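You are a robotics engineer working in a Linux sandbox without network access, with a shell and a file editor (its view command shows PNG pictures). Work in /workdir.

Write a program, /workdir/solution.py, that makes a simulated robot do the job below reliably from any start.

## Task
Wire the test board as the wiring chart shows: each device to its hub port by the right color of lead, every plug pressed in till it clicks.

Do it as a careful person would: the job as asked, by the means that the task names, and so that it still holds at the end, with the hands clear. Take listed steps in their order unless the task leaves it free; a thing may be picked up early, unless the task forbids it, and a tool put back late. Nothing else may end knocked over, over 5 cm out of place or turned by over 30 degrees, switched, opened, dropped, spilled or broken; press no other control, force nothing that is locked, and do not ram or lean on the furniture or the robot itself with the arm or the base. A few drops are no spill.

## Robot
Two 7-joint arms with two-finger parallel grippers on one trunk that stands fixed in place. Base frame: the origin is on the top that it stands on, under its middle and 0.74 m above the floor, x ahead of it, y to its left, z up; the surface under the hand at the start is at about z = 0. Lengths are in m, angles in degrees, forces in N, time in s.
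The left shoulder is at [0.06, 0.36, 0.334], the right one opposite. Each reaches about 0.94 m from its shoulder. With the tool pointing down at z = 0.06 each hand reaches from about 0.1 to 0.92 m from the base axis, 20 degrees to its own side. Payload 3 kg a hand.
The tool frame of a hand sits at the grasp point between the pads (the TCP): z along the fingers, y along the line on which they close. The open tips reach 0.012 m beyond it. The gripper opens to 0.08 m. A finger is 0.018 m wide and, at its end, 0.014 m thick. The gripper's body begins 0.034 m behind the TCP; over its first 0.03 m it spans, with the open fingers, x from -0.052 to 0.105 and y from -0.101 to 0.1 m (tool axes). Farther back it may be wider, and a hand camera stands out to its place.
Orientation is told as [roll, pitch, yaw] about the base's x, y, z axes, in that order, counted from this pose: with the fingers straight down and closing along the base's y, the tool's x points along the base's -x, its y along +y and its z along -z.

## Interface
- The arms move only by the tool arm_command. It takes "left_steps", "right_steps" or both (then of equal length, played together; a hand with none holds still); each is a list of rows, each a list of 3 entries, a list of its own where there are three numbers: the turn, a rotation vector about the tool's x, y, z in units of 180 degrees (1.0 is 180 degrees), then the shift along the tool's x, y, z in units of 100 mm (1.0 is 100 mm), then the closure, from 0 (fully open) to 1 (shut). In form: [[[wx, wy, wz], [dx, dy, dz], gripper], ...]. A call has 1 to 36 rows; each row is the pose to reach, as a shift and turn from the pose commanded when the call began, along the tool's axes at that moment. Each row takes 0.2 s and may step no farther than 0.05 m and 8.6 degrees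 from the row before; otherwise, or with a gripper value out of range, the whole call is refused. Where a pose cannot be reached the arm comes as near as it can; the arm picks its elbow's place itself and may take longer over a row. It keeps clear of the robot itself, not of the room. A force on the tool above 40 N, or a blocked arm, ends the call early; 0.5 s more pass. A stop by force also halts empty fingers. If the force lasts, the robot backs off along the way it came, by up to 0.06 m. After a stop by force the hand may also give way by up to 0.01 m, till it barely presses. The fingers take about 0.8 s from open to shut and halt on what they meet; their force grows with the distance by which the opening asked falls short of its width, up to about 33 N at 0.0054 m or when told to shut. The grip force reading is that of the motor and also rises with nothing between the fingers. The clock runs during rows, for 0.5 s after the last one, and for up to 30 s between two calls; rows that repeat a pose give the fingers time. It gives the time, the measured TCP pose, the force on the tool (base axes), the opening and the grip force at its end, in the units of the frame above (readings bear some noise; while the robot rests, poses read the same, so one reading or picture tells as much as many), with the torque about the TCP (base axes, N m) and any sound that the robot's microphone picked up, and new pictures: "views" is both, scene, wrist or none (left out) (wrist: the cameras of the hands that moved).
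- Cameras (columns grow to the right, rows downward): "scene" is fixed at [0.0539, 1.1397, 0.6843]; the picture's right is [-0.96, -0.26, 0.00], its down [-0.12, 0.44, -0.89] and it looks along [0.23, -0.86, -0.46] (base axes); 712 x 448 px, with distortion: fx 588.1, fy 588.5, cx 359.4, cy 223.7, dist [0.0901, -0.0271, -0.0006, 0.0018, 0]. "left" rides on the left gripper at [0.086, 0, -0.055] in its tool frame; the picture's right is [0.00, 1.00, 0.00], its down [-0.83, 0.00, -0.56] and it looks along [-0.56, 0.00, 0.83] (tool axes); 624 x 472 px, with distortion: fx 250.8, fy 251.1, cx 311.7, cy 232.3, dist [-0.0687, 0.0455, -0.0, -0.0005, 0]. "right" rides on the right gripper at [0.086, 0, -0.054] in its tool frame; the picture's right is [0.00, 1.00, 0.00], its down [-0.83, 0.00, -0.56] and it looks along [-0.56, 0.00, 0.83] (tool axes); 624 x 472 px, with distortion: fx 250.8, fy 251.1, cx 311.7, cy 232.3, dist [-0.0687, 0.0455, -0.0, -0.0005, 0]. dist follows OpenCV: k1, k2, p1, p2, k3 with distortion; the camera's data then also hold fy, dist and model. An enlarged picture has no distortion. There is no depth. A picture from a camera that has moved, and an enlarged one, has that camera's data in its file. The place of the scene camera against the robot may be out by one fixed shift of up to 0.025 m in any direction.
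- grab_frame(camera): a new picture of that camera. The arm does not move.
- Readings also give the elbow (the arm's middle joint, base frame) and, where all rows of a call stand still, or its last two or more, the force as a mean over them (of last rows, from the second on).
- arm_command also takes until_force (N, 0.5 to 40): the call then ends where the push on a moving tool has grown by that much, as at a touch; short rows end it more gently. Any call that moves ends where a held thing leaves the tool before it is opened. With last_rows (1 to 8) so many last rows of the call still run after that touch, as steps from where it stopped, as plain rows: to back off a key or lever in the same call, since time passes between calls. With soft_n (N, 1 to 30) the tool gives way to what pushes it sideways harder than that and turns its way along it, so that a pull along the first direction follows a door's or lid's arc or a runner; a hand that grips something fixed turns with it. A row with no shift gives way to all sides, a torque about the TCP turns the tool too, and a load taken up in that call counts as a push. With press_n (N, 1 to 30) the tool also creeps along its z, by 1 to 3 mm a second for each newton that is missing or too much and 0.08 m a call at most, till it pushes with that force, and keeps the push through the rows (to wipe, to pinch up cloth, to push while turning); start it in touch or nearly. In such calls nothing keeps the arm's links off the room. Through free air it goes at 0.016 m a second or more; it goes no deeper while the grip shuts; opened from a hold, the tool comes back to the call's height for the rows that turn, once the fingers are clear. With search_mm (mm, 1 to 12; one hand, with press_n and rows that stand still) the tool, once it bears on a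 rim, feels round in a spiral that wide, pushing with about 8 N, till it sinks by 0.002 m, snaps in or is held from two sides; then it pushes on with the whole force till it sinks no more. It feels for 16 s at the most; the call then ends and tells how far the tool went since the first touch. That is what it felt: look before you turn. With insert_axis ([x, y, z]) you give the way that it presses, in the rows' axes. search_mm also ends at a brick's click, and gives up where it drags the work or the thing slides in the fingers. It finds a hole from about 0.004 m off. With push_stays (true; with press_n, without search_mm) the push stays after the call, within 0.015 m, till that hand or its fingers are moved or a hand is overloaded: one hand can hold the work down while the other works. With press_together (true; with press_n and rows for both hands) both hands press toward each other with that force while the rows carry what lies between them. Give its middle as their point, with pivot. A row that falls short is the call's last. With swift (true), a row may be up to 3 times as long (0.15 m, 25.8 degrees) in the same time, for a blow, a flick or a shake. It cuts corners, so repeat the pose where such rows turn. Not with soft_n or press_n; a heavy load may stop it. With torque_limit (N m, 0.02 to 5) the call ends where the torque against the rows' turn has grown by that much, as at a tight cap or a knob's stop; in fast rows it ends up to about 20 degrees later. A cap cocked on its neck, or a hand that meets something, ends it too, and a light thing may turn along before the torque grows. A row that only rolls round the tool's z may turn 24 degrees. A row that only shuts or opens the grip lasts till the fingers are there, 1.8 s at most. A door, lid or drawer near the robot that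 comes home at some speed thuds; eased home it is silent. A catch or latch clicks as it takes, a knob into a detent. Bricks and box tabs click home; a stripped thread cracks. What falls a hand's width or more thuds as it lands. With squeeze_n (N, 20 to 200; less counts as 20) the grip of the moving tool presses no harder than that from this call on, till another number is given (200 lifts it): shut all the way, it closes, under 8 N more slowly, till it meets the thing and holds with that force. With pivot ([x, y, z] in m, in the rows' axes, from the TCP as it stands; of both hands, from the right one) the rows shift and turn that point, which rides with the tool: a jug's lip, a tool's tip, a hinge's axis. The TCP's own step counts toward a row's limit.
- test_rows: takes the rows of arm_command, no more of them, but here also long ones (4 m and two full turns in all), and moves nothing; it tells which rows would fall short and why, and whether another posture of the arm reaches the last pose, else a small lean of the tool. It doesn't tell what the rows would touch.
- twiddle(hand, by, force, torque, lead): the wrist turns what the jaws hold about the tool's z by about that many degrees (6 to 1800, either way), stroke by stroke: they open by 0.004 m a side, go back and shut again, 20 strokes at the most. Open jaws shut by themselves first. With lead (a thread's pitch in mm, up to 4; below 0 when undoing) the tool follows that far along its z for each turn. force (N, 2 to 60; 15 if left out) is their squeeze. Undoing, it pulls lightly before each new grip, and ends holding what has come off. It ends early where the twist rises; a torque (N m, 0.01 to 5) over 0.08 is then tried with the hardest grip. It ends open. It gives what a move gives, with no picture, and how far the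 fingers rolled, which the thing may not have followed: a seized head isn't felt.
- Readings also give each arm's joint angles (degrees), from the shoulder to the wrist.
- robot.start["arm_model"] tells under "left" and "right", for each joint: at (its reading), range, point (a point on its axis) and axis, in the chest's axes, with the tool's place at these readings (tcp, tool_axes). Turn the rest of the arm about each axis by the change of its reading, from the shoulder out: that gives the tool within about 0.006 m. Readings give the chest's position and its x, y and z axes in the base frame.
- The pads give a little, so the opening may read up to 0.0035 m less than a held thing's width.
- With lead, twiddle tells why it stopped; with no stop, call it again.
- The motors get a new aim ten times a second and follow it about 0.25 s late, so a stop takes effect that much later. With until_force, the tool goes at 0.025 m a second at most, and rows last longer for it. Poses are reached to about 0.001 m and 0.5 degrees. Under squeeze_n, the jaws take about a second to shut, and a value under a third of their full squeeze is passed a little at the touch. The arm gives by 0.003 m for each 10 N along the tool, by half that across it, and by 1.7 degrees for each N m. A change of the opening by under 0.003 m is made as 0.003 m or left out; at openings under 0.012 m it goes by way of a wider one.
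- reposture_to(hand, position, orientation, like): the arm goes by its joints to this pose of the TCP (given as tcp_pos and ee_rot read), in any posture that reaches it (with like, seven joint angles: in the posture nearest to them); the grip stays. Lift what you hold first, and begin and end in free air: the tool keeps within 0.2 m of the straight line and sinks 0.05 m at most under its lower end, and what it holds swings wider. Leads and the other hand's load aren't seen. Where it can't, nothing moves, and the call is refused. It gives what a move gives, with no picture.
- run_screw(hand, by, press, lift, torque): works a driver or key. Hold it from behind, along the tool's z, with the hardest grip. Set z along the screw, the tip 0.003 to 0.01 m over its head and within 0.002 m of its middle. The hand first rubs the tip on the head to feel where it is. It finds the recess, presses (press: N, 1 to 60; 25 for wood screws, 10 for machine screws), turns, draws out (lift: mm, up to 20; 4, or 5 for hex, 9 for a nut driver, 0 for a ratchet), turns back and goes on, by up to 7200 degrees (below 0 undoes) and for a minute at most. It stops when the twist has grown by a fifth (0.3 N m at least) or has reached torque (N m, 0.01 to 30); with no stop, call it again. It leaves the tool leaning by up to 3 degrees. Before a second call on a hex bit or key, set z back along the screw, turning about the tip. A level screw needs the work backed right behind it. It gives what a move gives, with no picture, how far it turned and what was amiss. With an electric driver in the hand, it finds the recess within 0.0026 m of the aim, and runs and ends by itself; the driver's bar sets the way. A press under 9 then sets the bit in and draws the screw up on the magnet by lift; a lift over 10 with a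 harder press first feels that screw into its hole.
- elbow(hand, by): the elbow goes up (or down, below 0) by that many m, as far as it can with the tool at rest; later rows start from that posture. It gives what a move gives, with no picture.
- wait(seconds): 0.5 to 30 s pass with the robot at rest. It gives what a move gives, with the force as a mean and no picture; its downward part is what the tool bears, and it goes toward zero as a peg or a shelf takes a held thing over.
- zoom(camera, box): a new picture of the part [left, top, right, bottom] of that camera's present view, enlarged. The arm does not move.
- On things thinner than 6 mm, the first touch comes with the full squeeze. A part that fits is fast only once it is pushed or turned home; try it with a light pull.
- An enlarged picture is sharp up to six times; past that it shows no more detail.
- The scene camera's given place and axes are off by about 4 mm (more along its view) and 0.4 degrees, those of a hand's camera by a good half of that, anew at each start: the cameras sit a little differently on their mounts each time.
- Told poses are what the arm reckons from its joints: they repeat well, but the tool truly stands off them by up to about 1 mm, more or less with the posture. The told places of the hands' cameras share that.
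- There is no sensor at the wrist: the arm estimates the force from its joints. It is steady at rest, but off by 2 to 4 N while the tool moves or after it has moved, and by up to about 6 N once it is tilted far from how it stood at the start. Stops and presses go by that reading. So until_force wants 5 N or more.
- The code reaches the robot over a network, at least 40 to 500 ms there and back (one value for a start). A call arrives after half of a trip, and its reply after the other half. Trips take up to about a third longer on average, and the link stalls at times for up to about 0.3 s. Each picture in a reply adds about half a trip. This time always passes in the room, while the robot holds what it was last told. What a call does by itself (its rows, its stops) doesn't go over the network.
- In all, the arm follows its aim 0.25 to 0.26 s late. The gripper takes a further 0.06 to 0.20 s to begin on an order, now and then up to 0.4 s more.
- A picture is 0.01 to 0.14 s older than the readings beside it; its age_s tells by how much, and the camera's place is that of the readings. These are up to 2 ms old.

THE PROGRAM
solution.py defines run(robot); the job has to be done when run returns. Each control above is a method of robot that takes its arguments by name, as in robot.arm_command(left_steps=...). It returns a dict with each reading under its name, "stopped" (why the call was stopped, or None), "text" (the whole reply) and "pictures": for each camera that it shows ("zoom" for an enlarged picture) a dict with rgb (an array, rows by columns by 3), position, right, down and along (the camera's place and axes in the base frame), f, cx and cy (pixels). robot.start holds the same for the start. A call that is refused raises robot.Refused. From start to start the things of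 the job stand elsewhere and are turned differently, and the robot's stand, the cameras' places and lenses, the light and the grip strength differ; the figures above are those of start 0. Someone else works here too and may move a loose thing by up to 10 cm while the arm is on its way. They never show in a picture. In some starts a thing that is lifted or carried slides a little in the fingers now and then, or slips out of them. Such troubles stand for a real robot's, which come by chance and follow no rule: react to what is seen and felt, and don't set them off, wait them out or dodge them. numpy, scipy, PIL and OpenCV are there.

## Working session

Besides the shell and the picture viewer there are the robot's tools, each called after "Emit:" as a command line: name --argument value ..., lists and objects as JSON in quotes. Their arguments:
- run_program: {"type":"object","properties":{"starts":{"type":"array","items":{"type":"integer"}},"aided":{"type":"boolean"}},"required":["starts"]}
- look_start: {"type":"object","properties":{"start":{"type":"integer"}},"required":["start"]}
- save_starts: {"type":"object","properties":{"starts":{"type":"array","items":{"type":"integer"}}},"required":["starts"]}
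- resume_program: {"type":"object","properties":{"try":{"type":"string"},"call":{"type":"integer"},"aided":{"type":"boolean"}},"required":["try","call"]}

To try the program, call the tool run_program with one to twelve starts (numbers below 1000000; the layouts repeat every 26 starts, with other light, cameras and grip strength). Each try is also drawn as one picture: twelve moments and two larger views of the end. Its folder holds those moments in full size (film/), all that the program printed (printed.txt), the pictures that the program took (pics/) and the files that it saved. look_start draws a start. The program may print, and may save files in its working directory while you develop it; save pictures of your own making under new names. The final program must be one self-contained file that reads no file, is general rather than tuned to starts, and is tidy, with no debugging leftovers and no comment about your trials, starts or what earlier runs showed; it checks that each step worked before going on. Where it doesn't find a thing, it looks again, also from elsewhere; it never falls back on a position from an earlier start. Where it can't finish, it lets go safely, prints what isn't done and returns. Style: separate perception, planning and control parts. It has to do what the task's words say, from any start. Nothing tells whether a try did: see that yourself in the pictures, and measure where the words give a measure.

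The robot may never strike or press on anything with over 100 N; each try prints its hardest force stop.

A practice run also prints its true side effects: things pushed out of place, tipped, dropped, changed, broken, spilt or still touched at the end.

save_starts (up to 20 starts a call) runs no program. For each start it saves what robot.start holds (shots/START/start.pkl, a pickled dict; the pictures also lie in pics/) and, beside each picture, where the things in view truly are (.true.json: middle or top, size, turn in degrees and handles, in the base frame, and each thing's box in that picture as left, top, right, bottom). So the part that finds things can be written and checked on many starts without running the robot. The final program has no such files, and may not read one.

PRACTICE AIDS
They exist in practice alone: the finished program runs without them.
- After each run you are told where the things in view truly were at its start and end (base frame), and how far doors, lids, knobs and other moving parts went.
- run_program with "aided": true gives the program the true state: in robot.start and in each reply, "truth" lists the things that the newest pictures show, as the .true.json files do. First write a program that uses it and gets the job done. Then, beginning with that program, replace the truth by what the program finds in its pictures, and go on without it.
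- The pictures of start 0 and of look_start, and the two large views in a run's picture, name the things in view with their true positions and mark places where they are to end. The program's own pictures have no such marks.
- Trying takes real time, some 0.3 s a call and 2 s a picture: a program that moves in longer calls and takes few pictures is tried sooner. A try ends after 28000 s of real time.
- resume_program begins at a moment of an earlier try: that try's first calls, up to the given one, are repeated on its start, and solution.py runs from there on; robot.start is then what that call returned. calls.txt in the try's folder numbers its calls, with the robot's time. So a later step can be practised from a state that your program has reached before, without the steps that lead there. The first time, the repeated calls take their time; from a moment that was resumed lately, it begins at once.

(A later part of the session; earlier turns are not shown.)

```bash
cd /workdir && wc -l src/*.py dev/*.py && cat src/a_head.py src/b_things.py
```

```text
   104 src/a_head.py
   107 src/b_things.py
   498 src/c_perception.py
   199 src/d_planning.py
   406 src/e_planner.py
   589 src/f_control.py
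    53 dev/base.py
    10 dev/build.py
    23 dev/e1.py
    31 dev/e2.py
    30 dev/e3.py
    28 dev/e4.py
    13 dev/e5.py
    16 dev/e6.py
     9 dev/ed.py
    16 dev/geo.py
    61 dev/hooks.py
    53 dev/kin0.py
    18 dev/lay.py
     2 dev/main_full.py
     5 dev/main_survey.py
    21 dev/main_x.py
    19 dev/mont.py
    12 dev/summ.py
  2323 total
"""Wire the test board as its wiring chart shows.

The plugs lie flat and the sockets face up.  So one hand picks a plug up by its nut, the
other takes it over from behind, stands it upright and presses it in till it snaps.
Lengths are in m, angles in degrees, all in the base frame unless said otherwise.
"""
from copy import copy
from dataclasses import dataclass, replace
from itertools import product

import cv2
import numpy as np
from scipy.optimize import least_squares, linear_sum_assignment
from scipy.spatial.transform import Rotation

HANDS = ("left", "right")
OTHER = {"left": "right", "right": "left"}
SIDEWAYS, UP = np.array([1.0, 0.0, 0.0]), np.array([0.0, 0.0, 1.0])
TOOL_DOWN = np.diag([-1.0, 1.0, -1.0])


class Trouble(Exception):
    """A step did not work out."""


def unit(v):
    v = np.asarray(v, float)
    return v / np.maximum(np.linalg.norm(v, axis=-1, keepdims=True), 1e-12)


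def flat(v):
    return np.asarray(v, float) * [1, 1, 0]


def heading(degrees):
    return np.array([np.cos(np.radians(degrees)), np.sin(np.radians(degrees)), 0.0])


def angle_between(a, b):
    return np.degrees(np.arccos(np.clip(np.sum(unit(a) * unit(b), axis=-1), -1, 1)))


def turn(axis, degrees):
    return Rotation.from_rotvec(unit(axis) * np.radians(degrees)).as_matrix()


def roll_pitch_yaw(rotation):
    """Turns about x, y and z that make up a rotation; sound also at a pitch of 90 degrees."""
    yaw = np.degrees(np.arctan2(rotation[1, 0], rotation[0, 0]))
    rest = turn(UP, -yaw) @ rotation
    roll, pitch = np.degrees([np.arctan2(-rest[1, 2], rest[1, 1]), np.arctan2(-rest[2, 0], rest[0, 0])])
    return [float(roll), float(pitch), float(yaw)]


def pose_of(rotation, position):
    pose = np.eye(4)
    pose[:3, :3], pose[:3, 3] = rotation, position
    return pose


def axes_from(z, x):
    """The rotation with this z axis whose x axis is as near to x as it can be."""
    z = unit(z)
    x = unit(np.asarray(x, float) - np.dot(x, z) * z)
    return np.column_stack([x, np.cross(z, x), z])


def place(pose, points):
    return np.asarray(points, float) @ pose[:3, :3].T + pose[:3, 3]


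def unplace(pose, points):
    return (np.asarray(points, float) - pose[:3, 3]) @ pose[:3, :3]


def shifted(pose, shift):
    return pose_of(pose[:3, :3], pose[:3, 3] + shift)


def backed_off(pose, distance):
    return shifted(pose, -distance * pose[:3, 2])


def pose_step(a, b):
    """Rotation vector (rad) and shift that lead from pose a to pose b, in a's axes."""
    return Rotation.from_matrix(a[:3, :3].T @ b[:3, :3]).as_rotvec(), unplace(a, b[:3, 3])


def pose_between(a, b, share):
    spin, shift = pose_step(a, b)
    return a @ pose_of(Rotation.from_rotvec(spin * share).as_matrix(), shift * share)


def box_grid(low, high, spacing):
    """Points that fill a box, its faces included."""
    ticks = [np.linspace(a, b, int(np.ceil((b - a) / spacing - 1e-6)) + 1) for a, b in zip(low, high)]
    return np.stack(np.meshgrid(*ticks, indexing="ij"), -1).reshape(-1, 3)


def balls(centres, radius):
    centres = np.reshape(centres, (-1, 3))
    return np.column_stack([centres, np.broadcast_to(radius, len(centres))])


# ======================================================================================
# The things of the job
# ======================================================================================

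LEAD_HUES = {"red": 2, "yellow": 49, "green": 136, "blue": 221, "purple": 268}
HUB_HUE, SENSOR_HUE = 30, 180
CABLE_RADIUS = 0.002
CABLE_LENGTH = 0.29

# A plug from its tip backward: (from, to, radius there, radius here, coloured).
PLUG_PARTS = (
    (0.0020, 0.0105, 0.0043, 0.0043, False),
    (0.0105, 0.0200, 0.0070, 0.0070, False),
    (0.0200, 0.0395, 0.0070, 0.0070, True),
    (0.0395, 0.0430, 0.0070, 0.0043, True),
    (0.0430, 0.0530, 0.0043, 0.0027, True),
    (0.0530, 0.0620, CABLE_RADIUS, CABLE_RADIUS, True),
)
PIN_LENGTH, BODY_MIDDLE, PLUG_LENGTH, PLUG_RADIUS = 0.0105, 0.031, 0.053, 0.0075


@dataclass
class Plug:
    tip: np.ndarray
    axis: np.ndarray  # from the cable toward the tip
    match: float = 0.0  # how well the pictures agree with this pose, 0 to 1

    def at(self, behind_tip):
        return self.tip - np.multiply.outer(behind_tip, self.axis)

    @property
    def middle(self):
        return self.at(BODY_MIDDLE)

    def placed(self, pose):
        return Plug(place(pose, self.tip), pose[:3, :3] @ self.axis, self.match)

    def seen_from(self, pose):
        return self.placed(np.linalg.inv(pose))

    def outline(self):
        corners = box_grid([-0.008, -0.008, -PLUG_LENGTH], [0.008, 0.008, 0.0], 1)
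        return place(pose_of(axes_from(self.axis, np.roll(self.axis, 1) * [1, -1, 1] + 0.1), self.tip), corners)

    def balls(self):
        return balls(self.at(np.array([0.005, 0.016, 0.026, 0.036, 0.048])), [0.005, 0.008, 0.008, 0.008, 0.005])


class Board:
    """Its frame lies on the hub's face amid the ports: x toward the devices, y toward port 1."""

    FACE_HEIGHT = 0.034
    HUB_SIZE = (0.046, 0.206)
    PORTS = np.array([[0.0, 0.032 * (2.5 - i), 0.0] for i in range(6)])
    SOCKETS = np.array([[0.072, 0.08 * (2 - i), 0.0] for i in range(5)])
    RING_RADII = (0.0095, 0.0065)
    PLATE = ((-0.041, -0.206, -0.034), (0.15, 0.206, -0.028))
    HUB = ((-0.032, -0.103, -0.028), (0.015, 0.103, 0.0))
    DEVICES = tuple(((0.041, y - 0.028, -0.028), (0.142, y + 0.028, 0.0)) for y in SOCKETS[:, 1])
    BLOCKS = (PLATE, HUB) + DEVICES
    KNOBS = tuple(((0.118 - r, y - r, 0.0), (0.118 + r, y + r, h)) for y, r, h in
                  zip(SOCKETS[:, 1], (0.019, 0.018, 0.011, 0.014, 0.018), (0.022, 0.038, 0.022, 0.030, 0.014)))

    def __init__(self, origin, yaw):
        self.yaw = yaw
        self.pose = pose_of(turn(UP, yaw), origin)
        self.holes = place(self.pose, np.vstack([self.PORTS, self.SOCKETS]))
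        self.middle = place(self.pose, [0.04, 0.0, 0.0])

    def device_hole(self, device):
        return len(self.PORTS) + device

    def holes_of(self, wire):
        return [wire.port, self.device_hole(wire.device)]

    def outlines(self, boxes):
        return [place(self.pose, list(product(*zip(low, high)))) for low, high in boxes]


class Chart:
    """Its frame lies on the table under its middle: x away from the reader, y to the left."""

    HALF_WIDTH, HALF_DEPTH, HEIGHT, LEAN = 0.21, 0.098, 0.265, 0.58
    BAR = ((-0.1425, 0.084), (0.1425, 0.122))
    PORT_DOTS = tuple((0.046 * (2.5 - i), 0.1127) for i in range(6))
    DEVICE_DOTS = tuple((0.0757 * (2 - i), 0.1973) for i in range(5))

    def __init__(self, x, y, yaw):
        self.pose = pose_of(turn(UP, yaw), [x, y, 0.0])

    def on_face(self, points):
        y, z = np.reshape(points, (-1, 2)).T
        return place(self.pose, np.column_stack([self.LEAN * z - 0.0985, y, z]))

    def outline(self):
        foot = place(self.pose, [[self.HALF_DEPTH, side * self.HALF_WIDTH, 0.0] for side in (-1, 1)])
        face = self.on_face(list(product((-self.HALF_WIDTH, self.HALF_WIDTH), (0.0, self.HEIGHT))))
        return np.vstack([face, foot])


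@dataclass
class Wire:
    colour: str
    device: int
    port: int
```

```bash
cd /workdir && cat src/f_control.py
```

```text
# ======================================================================================
# Control
# ======================================================================================

MOST_STEPS, MOST_FAILURES = 90, 7


class Rig:
    """The robot's calls, in terms of poses and finger openings."""

    def __init__(self, robot):
        self.robot = robot
        self.state = robot.start
        self.closure = {hand: 1 - WIDE / 0.08 for hand in HANDS}

    def pose(self, hand):
        rotation = Rotation.from_euler("xyz", self.state[f"{hand}_ee_rot"], degrees=True).as_matrix()
        return pose_of(rotation @ TOOL_DOWN, self.state[f"{hand}_tcp_pos"])

    def joints(self, hand):
        return np.array(self.state[f"{hand}_joint angles"], float)

    def holds(self, hand, least=0.002):
        return self.closure[hand] == 1 and self.state[f"{hand}_finger_gap"] > least

    def call(self, control, **arguments):
        try:
            self.state = {**self.state, "heard": "", **getattr(self.robot, control)(**arguments)}
        except self.robot.Refused as refusal:
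            raise Trouble(f"the robot refused {control}: {refusal}") from None
        dev_call(self, control, arguments)  # DEV
        return self.state

    def rows(self, hand, steps, **options):
        """Play (rotation vector, shift) steps, counted from where the tool is."""
        rows = [[(spin / np.pi).tolist(), (shift * 10).tolist(), float(self.closure[hand])] for spin, shift in steps]
        return self.call("arm_command", **{f"{hand}_steps": rows}, **options)

    def line(self, hand, pose, stride=0.025, **options):
        """Take the tool straight to a pose and let it settle there."""
        spin, shift = pose_step(self.pose(hand), pose)
        count = int(np.clip(np.ceil(max(np.linalg.norm(shift) / stride, np.degrees(np.linalg.norm(spin)) / 6)), 1, 35))
        shares = np.append(np.arange(1, count + 1) / count, 1)
        return self.rows(hand, [(spin * share, shift * share) for share in shares], **options)

    def stay(self, hand, count=2, **options):
        return self.rows(hand, [(np.zeros(3), np.zeros(3))] * count, **options)

    def set_fingers(self, hand, opening):
        closure = 1 - opening / 0.08
        if closure != self.closure[hand]:
            self.closure[hand] = closure
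            self.stay(hand, 3)

    def glide(self, hand, poses):
        """Take the tool through poses that lie close together."""
        for first in range(0, len(poses), 20):
            part = list(poses[first:first + 20])
            if self.rows(hand, [pose_step(self.pose(hand), pose) for pose in part + part[-1:]])["stopped"]:
                break

    def reposture(self, hand, pose, joints):
        """Go to a posture by the joints.  Tells whether the robot took the order."""
        angles = roll_pitch_yaw(pose[:3, :3] @ TOOL_DOWN)
        try:
            self.call("reposture_to", hand=hand, position=pose[:3, 3].tolist(), orientation=angles, like=joints.tolist())
        except Trouble:
            dev_note("refused", joints.round())  # DEV
            return False
        return True

    def wait(self, seconds):
        self.call("wait", seconds=seconds)

    def snapshot(self, hand):
        return self.call("grab_frame", camera=hand)["pictures"][hand]

    def snapshots(self):
        """Pictures of both hands' cameras, taken at the same moment."""
        still = {f"{hand}_steps": [[[0.0] * 3, [0.0] * 3, float(self.closure[hand])]] for hand in HANDS}
        return self.call("arm_command", views="wrist", **still)["pictures"]


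class Job:
    """Surveys the bench, then connects one plug after the other."""

    def __init__(self, robot):
        self.rig = Rig(robot)
        self.bench = Bench()
        self.planner = Planner(robot.start, self.bench)
        self.gains, self.mounts = {}, {hand: np.eye(4) for hand in HANDS}
        self.boards = {}  # the board's pose as each arm reckons it
        self.wires = []
        self.wire = None  # the one in hand
        self.held = {}  # hand -> plug in its axes, in the order in which they were gripped
        self.picks = []  # the hand and the place of each attempt to pick a plug up
        self.failures = 0  # steps in a row that did not work out

    # ---- what is known ---------------------------------------------------------------

    def open_holes(self, wire):
        return [hole for hole in self.bench.board.holes_of(wire) if hole not in self.bench.seated]

    def seated_hole(self, wire):
        return next((hole for hole in self.bench.board.holes_of(wire) if hole in self.bench.seated), None)

    def load(self, hand):
        if hand not in self.held:
            return None
        other, hole = OTHER[hand], self.seated_hole(self.wire)
        if other in self.held:
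            return Load(self.held[hand], anchor=place(self.rig.pose(other), self.held[other].at(PLUG_LENGTH)))
        return Load(self.held[hand], hole is None, None if hole is None else self.bench.cable_exit(hole))

    def check_grips(self):
        for hand in list(self.held):
            if not self.rig.holds(hand):
                del self.held[hand]
                raise Trouble(f"the {self.wire.colour} plug slipped out of the {hand} hand")

    # ---- moving ----------------------------------------------------------------------

    def is_at(self, hand, joints):
        spin, shift = pose_step(self.rig.pose(hand), self.planner.arms[hand].tool(joints))
        return np.abs(joints - self.rig.joints(hand)).max() < 8 and np.linalg.norm(shift) < 0.003 and np.linalg.norm(spin) < 0.02

    def follow(self, hand, postures):
        arm = self.planner.arms[hand]
        for joints in postures:
            pose = arm.tool(joints)
            if not self.rig.reposture(hand, pose, joints):
                self.rig.glide(hand, arm.sweep(self.rig.joints(hand), joints))
            stopped = self.rig.state["stopped"]
            self.check_grips()
            if stopped or np.linalg.norm(self.rig.pose(hand)[:3, 3] - pose[:3, 3]) > 0.01:
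                raise Trouble(f"the {hand} arm did not get through: {stopped}")

    def travel(self, hand, joints, load=None):
        if not self.is_at(hand, joints):
            self.follow(hand, self.planner.route(hand, self.rig.joints(hand), joints, self.rig.joints(OTHER[hand]),
                                                 load or self.load(hand), self.load(OTHER[hand])))

    def park(self, hand):
        self.travel(hand, PARKED)

    def move_straight(self, hand, pose, tolerance=0.003, **options):
        for _ in range(2):
            stopped = self.rig.line(hand, pose, **options)["stopped"]
            self.check_grips()
            spin, shift = pose_step(self.rig.pose(hand), pose)
            if max(np.linalg.norm(shift), 0.08 * np.linalg.norm(spin)) < tolerance:
                return
            if stopped:
                break
        raise Trouble(f"the {hand} hand fell short of its aim: {stopped}")

    def go_and_look(self, hand, poses, costs=0.0):
        """Go to the best of the poses that can be reached, and take a picture."""
        now, other = self.rig.joints(hand), self.rig.joints(OTHER[hand])
        reaches = self.planner.reaches(hand, poses, costs, least=0.025, other=other)
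        if not reaches:
            raise Trouble(f"the {hand} hand cannot get to where it should look from")
        self.travel(hand, min(reaches, key=lambda reach: reach.cost + np.abs(reach.joints - now).max() / 100).joints)
        return self.look(hand)

    # ---- looking ---------------------------------------------------------------------

    def picture(self, hand, data):
        if hand not in self.gains:
            self.gains[hand] = white_balance(Picture(data))
        fingers = carried(self.rig.pose(hand)[None], finger_balls(self.rig.state[f"{hand}_finger_gap"]))[0]
        other = self.planner.shape(OTHER[hand], self.rig.joints(OTHER[hand]))[0]
        blockers = np.vstack([fingers, other] + [arm.foot for arm in self.planner.arms.values()])
        dev_picture(self, hand, blockers, data)  # DEV
        return Picture(data, self.gains[hand], self.mounts[hand], blockers)

    def look(self, hand):
        self.rig.wait(0.5)
        return self.picture(hand, self.rig.snapshot(hand))

    def overview(self, hand, ahead=0.0, inward=0.0):
        """A picture of one half of the bench."""
        side = 1 if hand == "left" else -1
        return self.go_and_look(hand, pose_of(turn([0, 1, 0], 15) @ TOOL_DOWN, [0.38 + ahead, side * (0.27 - inward), 0.42]))

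    def survey(self):
        """Find the board and the chart, read the chart and calibrate the hands' cameras."""
        for hand in HANDS:
            pose = self.rig.pose(hand)
            self.move_straight(hand, shifted(pose, [-0.03, 0.0, max(0.42 - pose[2, 3], 0.0)]), 0.02)
        for hand in HANDS:
            self.park(OTHER[hand])
            board = self.locate_board(hand)
            if not self.wires:
                self.locate_chart(hand)
            self.calibrate_camera(hand, board)
        self.find_leads()

    def locate_board(self, hand):
        for ahead, inward in ((-0.03, 0.27), (0.0, 0.1), (0.05, 0.37), (0.1, 0.2)):
            board = find_board(self.overview(hand, ahead, inward))
            if board is not None:
                self.bench.board = self.bench.board or board
                return board
        raise Trouble("the test board is not to be seen")

    def locate_chart(self, hand):
        y = self.bench.board.middle[1]
        for position, pitch in (((0.36, y, 0.4), -15), ((0.38, y - 0.12, 0.45), -10), ((0.38, y + 0.12, 0.45), -10),
                                ((0.33, y, 0.5), -20)):
            picture = self.go_and_look(hand, pose_of(turn([0, 1, 0], pitch) @ TOOL_DOWN, position))
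            chart = find_chart(picture)
            wires = chart and read_chart(picture, chart)
            if wires:
                self.bench.chart, self.wires = chart, wires
                return
        raise Trouble("the wiring chart cannot be read")

    def calibrate_camera(self, hand, board):
        side, sightings = 1 if hand == "left" else -1, []
        for yaw, height in ((0, 0.17), (-100, 0.15), (-190, 0.17), (30, 0.2), (-60, 0.13)):
            poses = [pose_of(turn(UP, side * yaw) @ TOOL_DOWN, flat(board.middle) + [ahead, 0, height]) for ahead in (0, 0.03)]
            picture = self.go_and_look(hand, poses, [0, 1])
            rings = find_rings(picture, board if sightings else find_board(picture) or board)
            if len(rings) < 6:
                continue
            sightings.append((picture, rings))
            board, self.mounts[hand], misses = calibrate(sightings, board)
            dev_note("calibrate", hand, board.pose[:3, 3], board.yaw, len(rings), np.median(misses), misses.max(), self.mounts[hand][:3, 3])  # DEV
            if len(sightings) >= 3 and np.median(misses) < 1.5:
                self.boards[hand] = self.bench.board = board
                return
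        raise Trouble(f"the {hand} camera does not make out the sockets")

    def missing(self, colour):
        """How many plugs of a lead are neither seated nor known to lie somewhere."""
        return 2 - list(self.bench.seated.values()).count(colour) - len(self.bench.loose[colour])

    def find_leads(self, colours=tuple(LEAD_HUES)):
        """Look over the bench till all loose plugs of these leads are found."""
        for colour in colours:
            self.bench.loose[colour] = []
        for ahead, inward in ((0.0, 0.0), (-0.05, 0.25), (0.0, -0.2), (0.12, 0.0)):
            for hand in HANDS[::-1]:
                if ahead or inward:
                    self.park(OTHER[hand])
                picture = self.overview(hand, ahead, inward)
                note_bins(self.bench, picture)
                note_leads(self.bench, picture, self.rig.pose(hand)[:3, 3], 0.33)
            if not any(self.missing(colour) for colour in colours):
                return

    # ---- handling a plug -------------------------------------------------------------

    def approach(self, grasp, colour, plug, any_way=False):
        """Go over a plug and look again, till the grasp that was planned suits what is seen."""
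        hand = grasp.hand
        for _ in range(4):
            self.rig.set_fingers(hand, grasp.opening)
            self.travel(hand, grasp.ready)
            far = self.look(hand)
            note_leads(self.bench, far, plug.middle, 0.16)
            plug = min(self.bench.loose[colour], key=lambda seen: np.linalg.norm(seen.middle - plug.middle), default=None)
            options = [] if plug is None else self.planner.grasps(hand, colour, plug, any_way)
            if not options:
                raise Trouble(f"the {colour} plug is not where the {hand} hand can pick it up")
            here = self.rig.joints(hand)
            grasp = min(options, key=lambda option: option.cost + np.abs(option.ready - here).max() / 20)
            if np.abs(grasp.ready - here).max() > 15 or not far.shows(plug.middle, 100):
                continue
            self.rig.set_fingers(hand, grasp.opening)
            self.move_straight(hand, backed_off(grasp.pose, 0.045))
            near = self.look(hand)
            views = [(picture, picture.lead_tint(colour)) for picture in (far, near)]
            seen = fit_plug(views, plug, UP, (0.003, 0.01, 0.01, 5, 20))
            dev_plug(self, "near", colour, seen)  # DEV
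            if seen.match > 0.6 and np.linalg.norm(seen.middle - plug.middle) < 0.012:
                self.bench.loose[colour] = [seen if known is plug else known for known in self.bench.loose[colour]]
                options = self.planner.grasps(hand, colour, seen, any_way)
                options = [option for option in options if np.abs(option.joints - grasp.joints).max() < 20]
                if options:
                    return options[0], seen
            self.move_straight(hand, backed_off(grasp.pose, PICK_STANDOFF))
        raise Trouble(f"the {colour} plug could not be made out well enough")

    def grip(self, hand, plug, behind_tip):
        """Shut the fingers on a plug, and note how it must lie between them."""
        self.rig.set_fingers(hand, 0.0)
        if not self.rig.holds(hand, 0.01):
            raise Trouble(f"the {hand} hand missed the {self.wire.colour} plug")
        self.held[hand] = between_pads(plug.seen_from(self.rig.pose(hand)), behind_tip)

    def let_go(self, hand, opening, distance):
        self.held.pop(hand, None)
        self.rig.set_fingers(hand, opening)
        self.move_straight(hand, backed_off(self.rig.pose(hand), distance), 0.02)

    def measure_held(self, hand, second_view=None):
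        """Look how the plug lies in a hand.  Returns that hand's picture."""
        pictures = [self.look(hand)] + ([] if second_view is None else [second_view])
        self.check_grips()
        pose = self.rig.pose(hand)
        plug = fit_held_plug(pictures, self.wire.colour, self.held[hand].placed(pose), pose)
        dev_plug(self, "held " + hand, self.wire.colour, plug, pose)  # DEV
        if plug.match < 0.5:
            raise Trouble(f"the {self.wire.colour} plug cannot be made out in the {hand} hand")
        self.held[hand] = plug.seen_from(pose)
        return pictures[0]

    def pick(self, grasp, plug, any_way):
        """Pick a plug up from the bench."""
        hand, colour = grasp.hand, self.wire.colour
        self.picks.append((hand, plug.middle))
        self.park(OTHER[hand])
        grasp, plug = self.approach(grasp, colour, plug, any_way)
        self.rig.set_fingers(hand, grasp.opening)
        self.move_straight(hand, backed_off(grasp.pose, 0.02))
        self.move_straight(hand, grasp.pose, stride=0.005, until_force=9)
        self.bench.loose[colour], self.bench.cables[colour] = [], np.zeros((0, 3))
        self.grip(hand, plug, BODY_MIDDLE if any_way else NUT_GRIP)
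        self.move_straight(hand, backed_off(grasp.pose, 0.07), 0.02)
        self.measure_held(hand)

    def lift(self, hand):
        """Raise a lead that has no end in a socket till it hangs free."""
        load, pose = self.load(hand), self.rig.pose(hand)
        if load.hanging and load.hanging_nut(pose)[2] < 0.07:
            lifts = self.planner.lifts(hand, self.rig.joints(hand), load)
            if not lifts:
                raise Trouble(f"there is no room to lift the {self.wire.colour} lead")
            self.travel(hand, lifts[0].joints, Load(load.plug))

    def hand_over(self, giver):
        """Pass a plug that is held by its nut to the other hand, which takes it from behind."""
        taker = OTHER[giver]
        self.rig.set_fingers(taker, WIDE)
        self.park(taker)
        self.lift(giver)
        pairs = self.planner.handovers(giver, self.rig.joints(giver), self.load(giver))
        if not pairs:
            raise Trouble(f"the hands cannot meet with the {self.wire.colour} plug")
        giving, taking = pairs[0]
        self.travel(giver, giving.joints)
        self.travel(taker, taking.ready)
        self.measure_held(giver, self.look(taker))
        plug = self.held[giver].placed(self.rig.pose(giver))
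        pose = taking_pose(plug, self.rig.pose(giver))
        if not is_held_by_nut(self.held[giver]) or angle_between(pose[:3, 2], taking.pose[:3, 2]) > 15:
            raise Trouble(f"the {self.wire.colour} plug has slid in the {giver} hand")
        self.move_straight(taker, backed_off(pose, 0.045))
        self.move_straight(taker, pose, stride=0.01, until_force=10)
        self.grip(taker, plug, BODY_GRIP)
        self.let_go(giver, WIDE, 0.08)
        self.measure_held(taker, self.look(giver))

    def watch_hanging(self, hand, pose):
        """The pose for taking a hanging plug, from looks at it till it has all but ceased to swing."""
        nuts = []
        for pause in (0.5, 0.9, 0.6, 1.2, 0.75, 1.05, 0.5, 0.9, 0.6, 1.2):
            self.rig.wait(pause)
            pictures = {side: self.picture(side, data) for side, data in self.rig.snapshots().items() if side in HANDS}
            self.check_grips()
            plug = find_hanging_plug(pictures[hand], pictures[OTHER[hand]], self.wire.colour, pose[:3, 3], pose[:3, 2])
            if plug is not None:
                dev_plug(self, "hanging", self.wire.colour, plug, pose)  # DEV
                nuts = nuts[-2:] + [plug.at(NUT_GRIP)]
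            if len(nuts) == 3 and np.ptp(nuts @ pose[:3, :3], axis=0) @ [0, 0.4, 1] < 0.011:
                break
        if not nuts:
            raise Trouble(f"the hanging {self.wire.colour} plug is not to be seen")
        return pose_of(pose[:3, :3], np.mean(nuts, axis=0) - 0.002 * pose[:3, 2])

    def catch(self, escort):
        """Hold the lead out, and take its hanging plug by the nut with the other hand."""
        hand, holder, pose = escort.catching.hand, escort.end.hand, escort.catching.pose
        self.rig.set_fingers(hand, OPEN)
        self.park(hand)
        self.lift(holder)
        self.travel(holder, escort.path[0])
        self.travel(hand, escort.catching.ready)
        for calming in (12, 6, 10):
            self.move_straight(hand, backed_off(pose, 0.045))
            self.rig.wait(calming)
            self.check_grips()
            pose = self.watch_hanging(hand, pose)
            self.move_straight(hand, pose, stride=0.015)
            self.rig.set_fingers(hand, 0.0)
            if self.rig.holds(hand, 0.01):
                self.held[hand] = Plug(NUT_GRIP * SIDEWAYS + 0.002 * UP, SIDEWAYS)
                self.measure_held(hand)
                if is_held_by_nut(self.held[hand]) and abs(self.held[hand].at(NUT_GRIP)[2] - 0.002) < 0.007:
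                    return
            self.held.pop(hand, None)
            self.rig.set_fingers(hand, OPEN)
        raise Trouble(f"the {hand} hand cannot catch the hanging {self.wire.colour} plug")

    def swap(self, hand):
        """Leave a hanging lead to the other hand, which takes it by the nut of its lower plug."""
        escort = self.planner.swap(hand, self.held[hand])
        if escort is None:
            raise Trouble(f"the {self.wire.colour} lead cannot be passed on")
        self.catch(escort)
        self.follow(hand, [*escort.path[1:], escort.end.joints])
        self.held.pop(hand)
        self.rig.set_fingers(hand, OPEN)
        self.move_straight(hand, shifted(self.rig.pose(hand), 0.05 * (UP - unit(flat(escort.catching.pose[:3, 3] - escort.end.pose[:3, 3])))))

    def lay_down(self, hand):
        self.park(OTHER[hand])
        self.lift(hand)
        load = self.load(hand)
        layings = self.planner.layings(hand, load)
        if not layings:
            raise Trouble(f"there is no room to lay the {self.wire.colour} plug down")
        self.travel(hand, layings[0].ready, Load(load.plug, anchor=load.anchor))
        self.move_straight(hand, layings[0].pose, stride=0.01, until_force=9)
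        self.let_go(hand, WIDE, PICK_STANDOFF)

    def aim(self, hand, hole, side):
        """Bring the pin right over the hole.  Returns the tool's pose for the seated plug, and a picture."""
        seat = Plug(self.boards[hand].holes[hole] - PIN_LENGTH * UP, -UP)
        for _ in range(3):
            before = self.held[hand]
            self.move_straight(hand, shifted(pose_for(before, seat, side), (PIN_LENGTH + 0.022) * UP))
            picture = self.measure_held(hand)
            if not is_held_upright(self.held[hand]):
                raise Trouble(f"the {self.wire.colour} plug has slid in the {hand} hand")
            if np.linalg.norm(self.held[hand].tip - before.tip) < 0.004:
                break
        return pose_for(self.held[hand], seat, side), picture

    def clear_hole(self, hand, hole, seat, cable):
        """Push a cable off a socket with the pin of the held plug."""
        sweep = self.planner.sweep(hand, self.rig.joints(hand), hole, seat, self.held[hand], cable)
        dev_note("sweep", sweep)  # DEV
        if sweep is None:
            return
        start, end = (shifted(seat, shift + PIN_LENGTH * UP) for shift in sweep)
        self.move_straight(hand, shifted(start, 0.022 * UP))
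        self.rig.line(hand, shifted(start, -0.003 * UP), stride=0.003, until_force=5)
        level = np.clip(self.rig.pose(hand)[2, 3] - start[2, 3], -0.0005, 0.001) + 0.0012
        dev_note("level", self.rig.pose(hand)[2, 3] - start[2, 3])  # DEV
        self.rig.line(hand, shifted(start, level * UP))
        self.rig.line(hand, shifted(end, level * UP), stride=0.003, until_force=10)
        self.move_straight(hand, shifted(seat, (PIN_LENGTH + 0.005) * UP))

    def press_in(self, hand, seat):
        """Feel for the hole and press the plug home.  Tells whether it clicked."""
        def height():
            return self.rig.pose(hand)[2, 3] - seat[2, 3]

        def clicked():
            return any(sound in str(self.rig.state["heard"]) for sound in ("snap", "click"))

        self.move_straight(hand, shifted(seat, (PIN_LENGTH + 0.005) * UP))
        self.rig.line(hand, shifted(seat, -0.002 * UP), stride=0.003, until_force=6)
        dev_note("touch", height())  # DEV
        if not clicked() and height() > 0.008:
            self.rig.stay(hand, 3, press_n=15, search_mm=5, insert_axis=(-seat[2, :3]).tolist())
            dev_note("searched", height(), self.rig.pose(hand)[:3, 3] - seat[:3, 3])  # DEV
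        for depth in (0.006, 0.009):
            if clicked() or height() > 0.008:
                break
            self.rig.line(hand, shifted(self.rig.pose(hand), -(height() + depth) * UP), stride=0.003)
            dev_note("pressed", height(), self.rig.state[hand + "_force"], self.rig.state.get("heard"))  # DEV
        return clicked()

    def insert(self, insertion, hole):
        hand = insertion.hand
        for _ in range(4):
            seat, picture = self.aim(hand, hole, insertion.pose[:3, 0])
            cable = cable_at_hole(picture, self.bench, hole, self.wire.colour, self.held[hand].placed(self.rig.pose(hand)))
            dev_note("cable", len(cable), np.linalg.norm(cable, axis=1).min() if len(cable) else None)  # DEV
            if np.sum(np.linalg.norm(cable, axis=1) < PLUG_RADIUS) > 5:
                self.clear_hole(hand, hole, seat, cable)
            if self.press_in(hand, seat):
                self.bench.seated[hole] = self.wire.colour
                self.let_go(hand, NARROW, 0.1)
                return
            self.move_straight(hand, shifted(self.rig.pose(hand), 0.025 * UP))
        raise Trouble(f"the {self.wire.colour} plug does not click in")

    def plug_in(self, hand, hole, plan):
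        """Put an upright plug into its hole, by an escort or by a plain insertion."""
        if isinstance(plan, Escort):
            self.catch(plan)
            self.follow(hand, plan.path[1:])
            self.insert(plan.end, hole)
        else:
            self.park(OTHER[hand])
            self.travel(hand, plan.ready)
            self.insert(plan, hole)

    # ---- the whole job ---------------------------------------------------------------

    def wiring(self, hand, wire, held=UPRIGHT):
        return self.planner.wiring(hand, self.open_holes(wire), self.seated_hole(wire), held)

    def fetch(self):
        """Pick up the plug that is cheapest to go on with; a lead that is begun comes first."""
        wires = [wire for wire in self.wires if self.open_holes(wire)]
        lost = [wire.colour for wire in wires if self.missing(wire.colour)]
        if lost:
            self.find_leads(lost)
        options = []
        for wire in wires:
            wiring = {hand: self.wiring(hand, wire)[0] for hand in HANDS}
            onward = {hand: min(wiring[OTHER[hand]], SWAP_COST + wiring[hand]) for hand in HANDS}
            extra = 2 * self.bench.holes_at_risk(wire, wires) - 20 * (self.seated_hole(wire) is not None)
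            for hand, plug, any_way in product(HANDS, self.bench.loose[wire.colour], (False, True)):
                for grasp in self.planner.grasps(hand, wire.colour, plug, any_way)[:1]:
                    tries = sum(picker == hand and np.linalg.norm(spot - plug.middle) < 0.02 for picker, spot in self.picks)
                    cost = grasp.cost + extra + 4 * tries + (SWAP_COST + onward[OTHER[hand]] if any_way else onward[hand])
                    options.append((cost, wire, grasp, plug, any_way))
        dev_note("fetch", ['%.1f %s %s %s %d' % (s[0], s[1].colour, s[2].hand, s[3].middle[:2].round(3), s[4]) for s in sorted(options, key=lambda s: s[0])[:4]])  # DEV
        if not options:
            raise Trouble("no plug can be picked up")
        _, self.wire, grasp, plug, any_way = min(options, key=lambda option: option[0])
        self.pick(grasp, plug, any_way)

    def advance(self):
        """Take the next step, going by what the hands hold."""
        dev_step(self)  # DEV
        if not self.held:
            return self.fetch()
        (hand, held), = self.held.items()
        if is_held_upright(held) and self.failures < 2:
            _, hole, plan = self.wiring(hand, self.wire, held)
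            if plan is not None:
                return self.plug_in(hand, hole, plan)
        elif is_held_by_nut(held) and self.failures < 2:
            cost = self.wiring(OTHER[hand], self.wire)[0]
            if cost < np.inf and cost <= SWAP_COST + self.wiring(hand, self.wire)[0]:
                return self.hand_over(hand)
        return self.swap(hand) if self.load(hand).hanging and self.failures < 3 else self.lay_down(hand)

    def recover(self):
        """After a step that went wrong, get the hands clear, with one of them at most holding a plug."""
        self.held = {hand: plug for hand, plug in self.held.items() if self.rig.holds(hand)}
        for hand in self.held:
            pose = self.rig.pose(hand)
            if pose[2, 3] < 0.1:
                self.rig.line(hand, shifted(pose, (0.13 - pose[2, 3]) * UP))
        if len(self.held) == 2:
            holder, catcher = self.held
            pose = self.rig.pose(holder)
            self.rig.line(holder, shifted(pose, max(self.rig.pose(catcher)[2, 3] + 0.22 - pose[2, 3], 0) * UP))
            del self.held[catcher]
        for hand in HANDS:
            if hand not in self.held:
                if self.rig.closure[hand] == 1:
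                    self.rig.set_fingers(hand, NARROW if self.rig.pose(hand)[2, 3] < 0.1 else WIDE)
                pose = self.planner.retreat(hand, self.rig.joints(hand), self.rig.joints(OTHER[hand]))
                if pose is not None:
                    self.rig.line(hand, pose)
        if self.wire is not None and not self.held:
            self.bench.loose[self.wire.colour] = []

    def wire_up(self):
        for _ in range(MOST_STEPS):
            if not any(self.open_holes(wire) for wire in self.wires):
                return
            try:
                self.advance()
                self.failures = 0
            except Trouble as trouble:
                print("Setback:", trouble)
                dev_note("SETBACK", trouble)  # DEV
                self.failures += 1
                self.recover()
                if self.failures >= MOST_FAILURES:
                    raise
        raise Trouble("too many attempts")


def run(robot):
    job = Job(robot)
    try:
        dev_main(job)  # DEV
        job.survey()
        job.wire_up()
        for hand in HANDS:
            job.park(hand)
        dev_final(job)  # DEV
    except Trouble as trouble:
        print("Not done:", trouble)
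    dev_end(job)  # DEV
```

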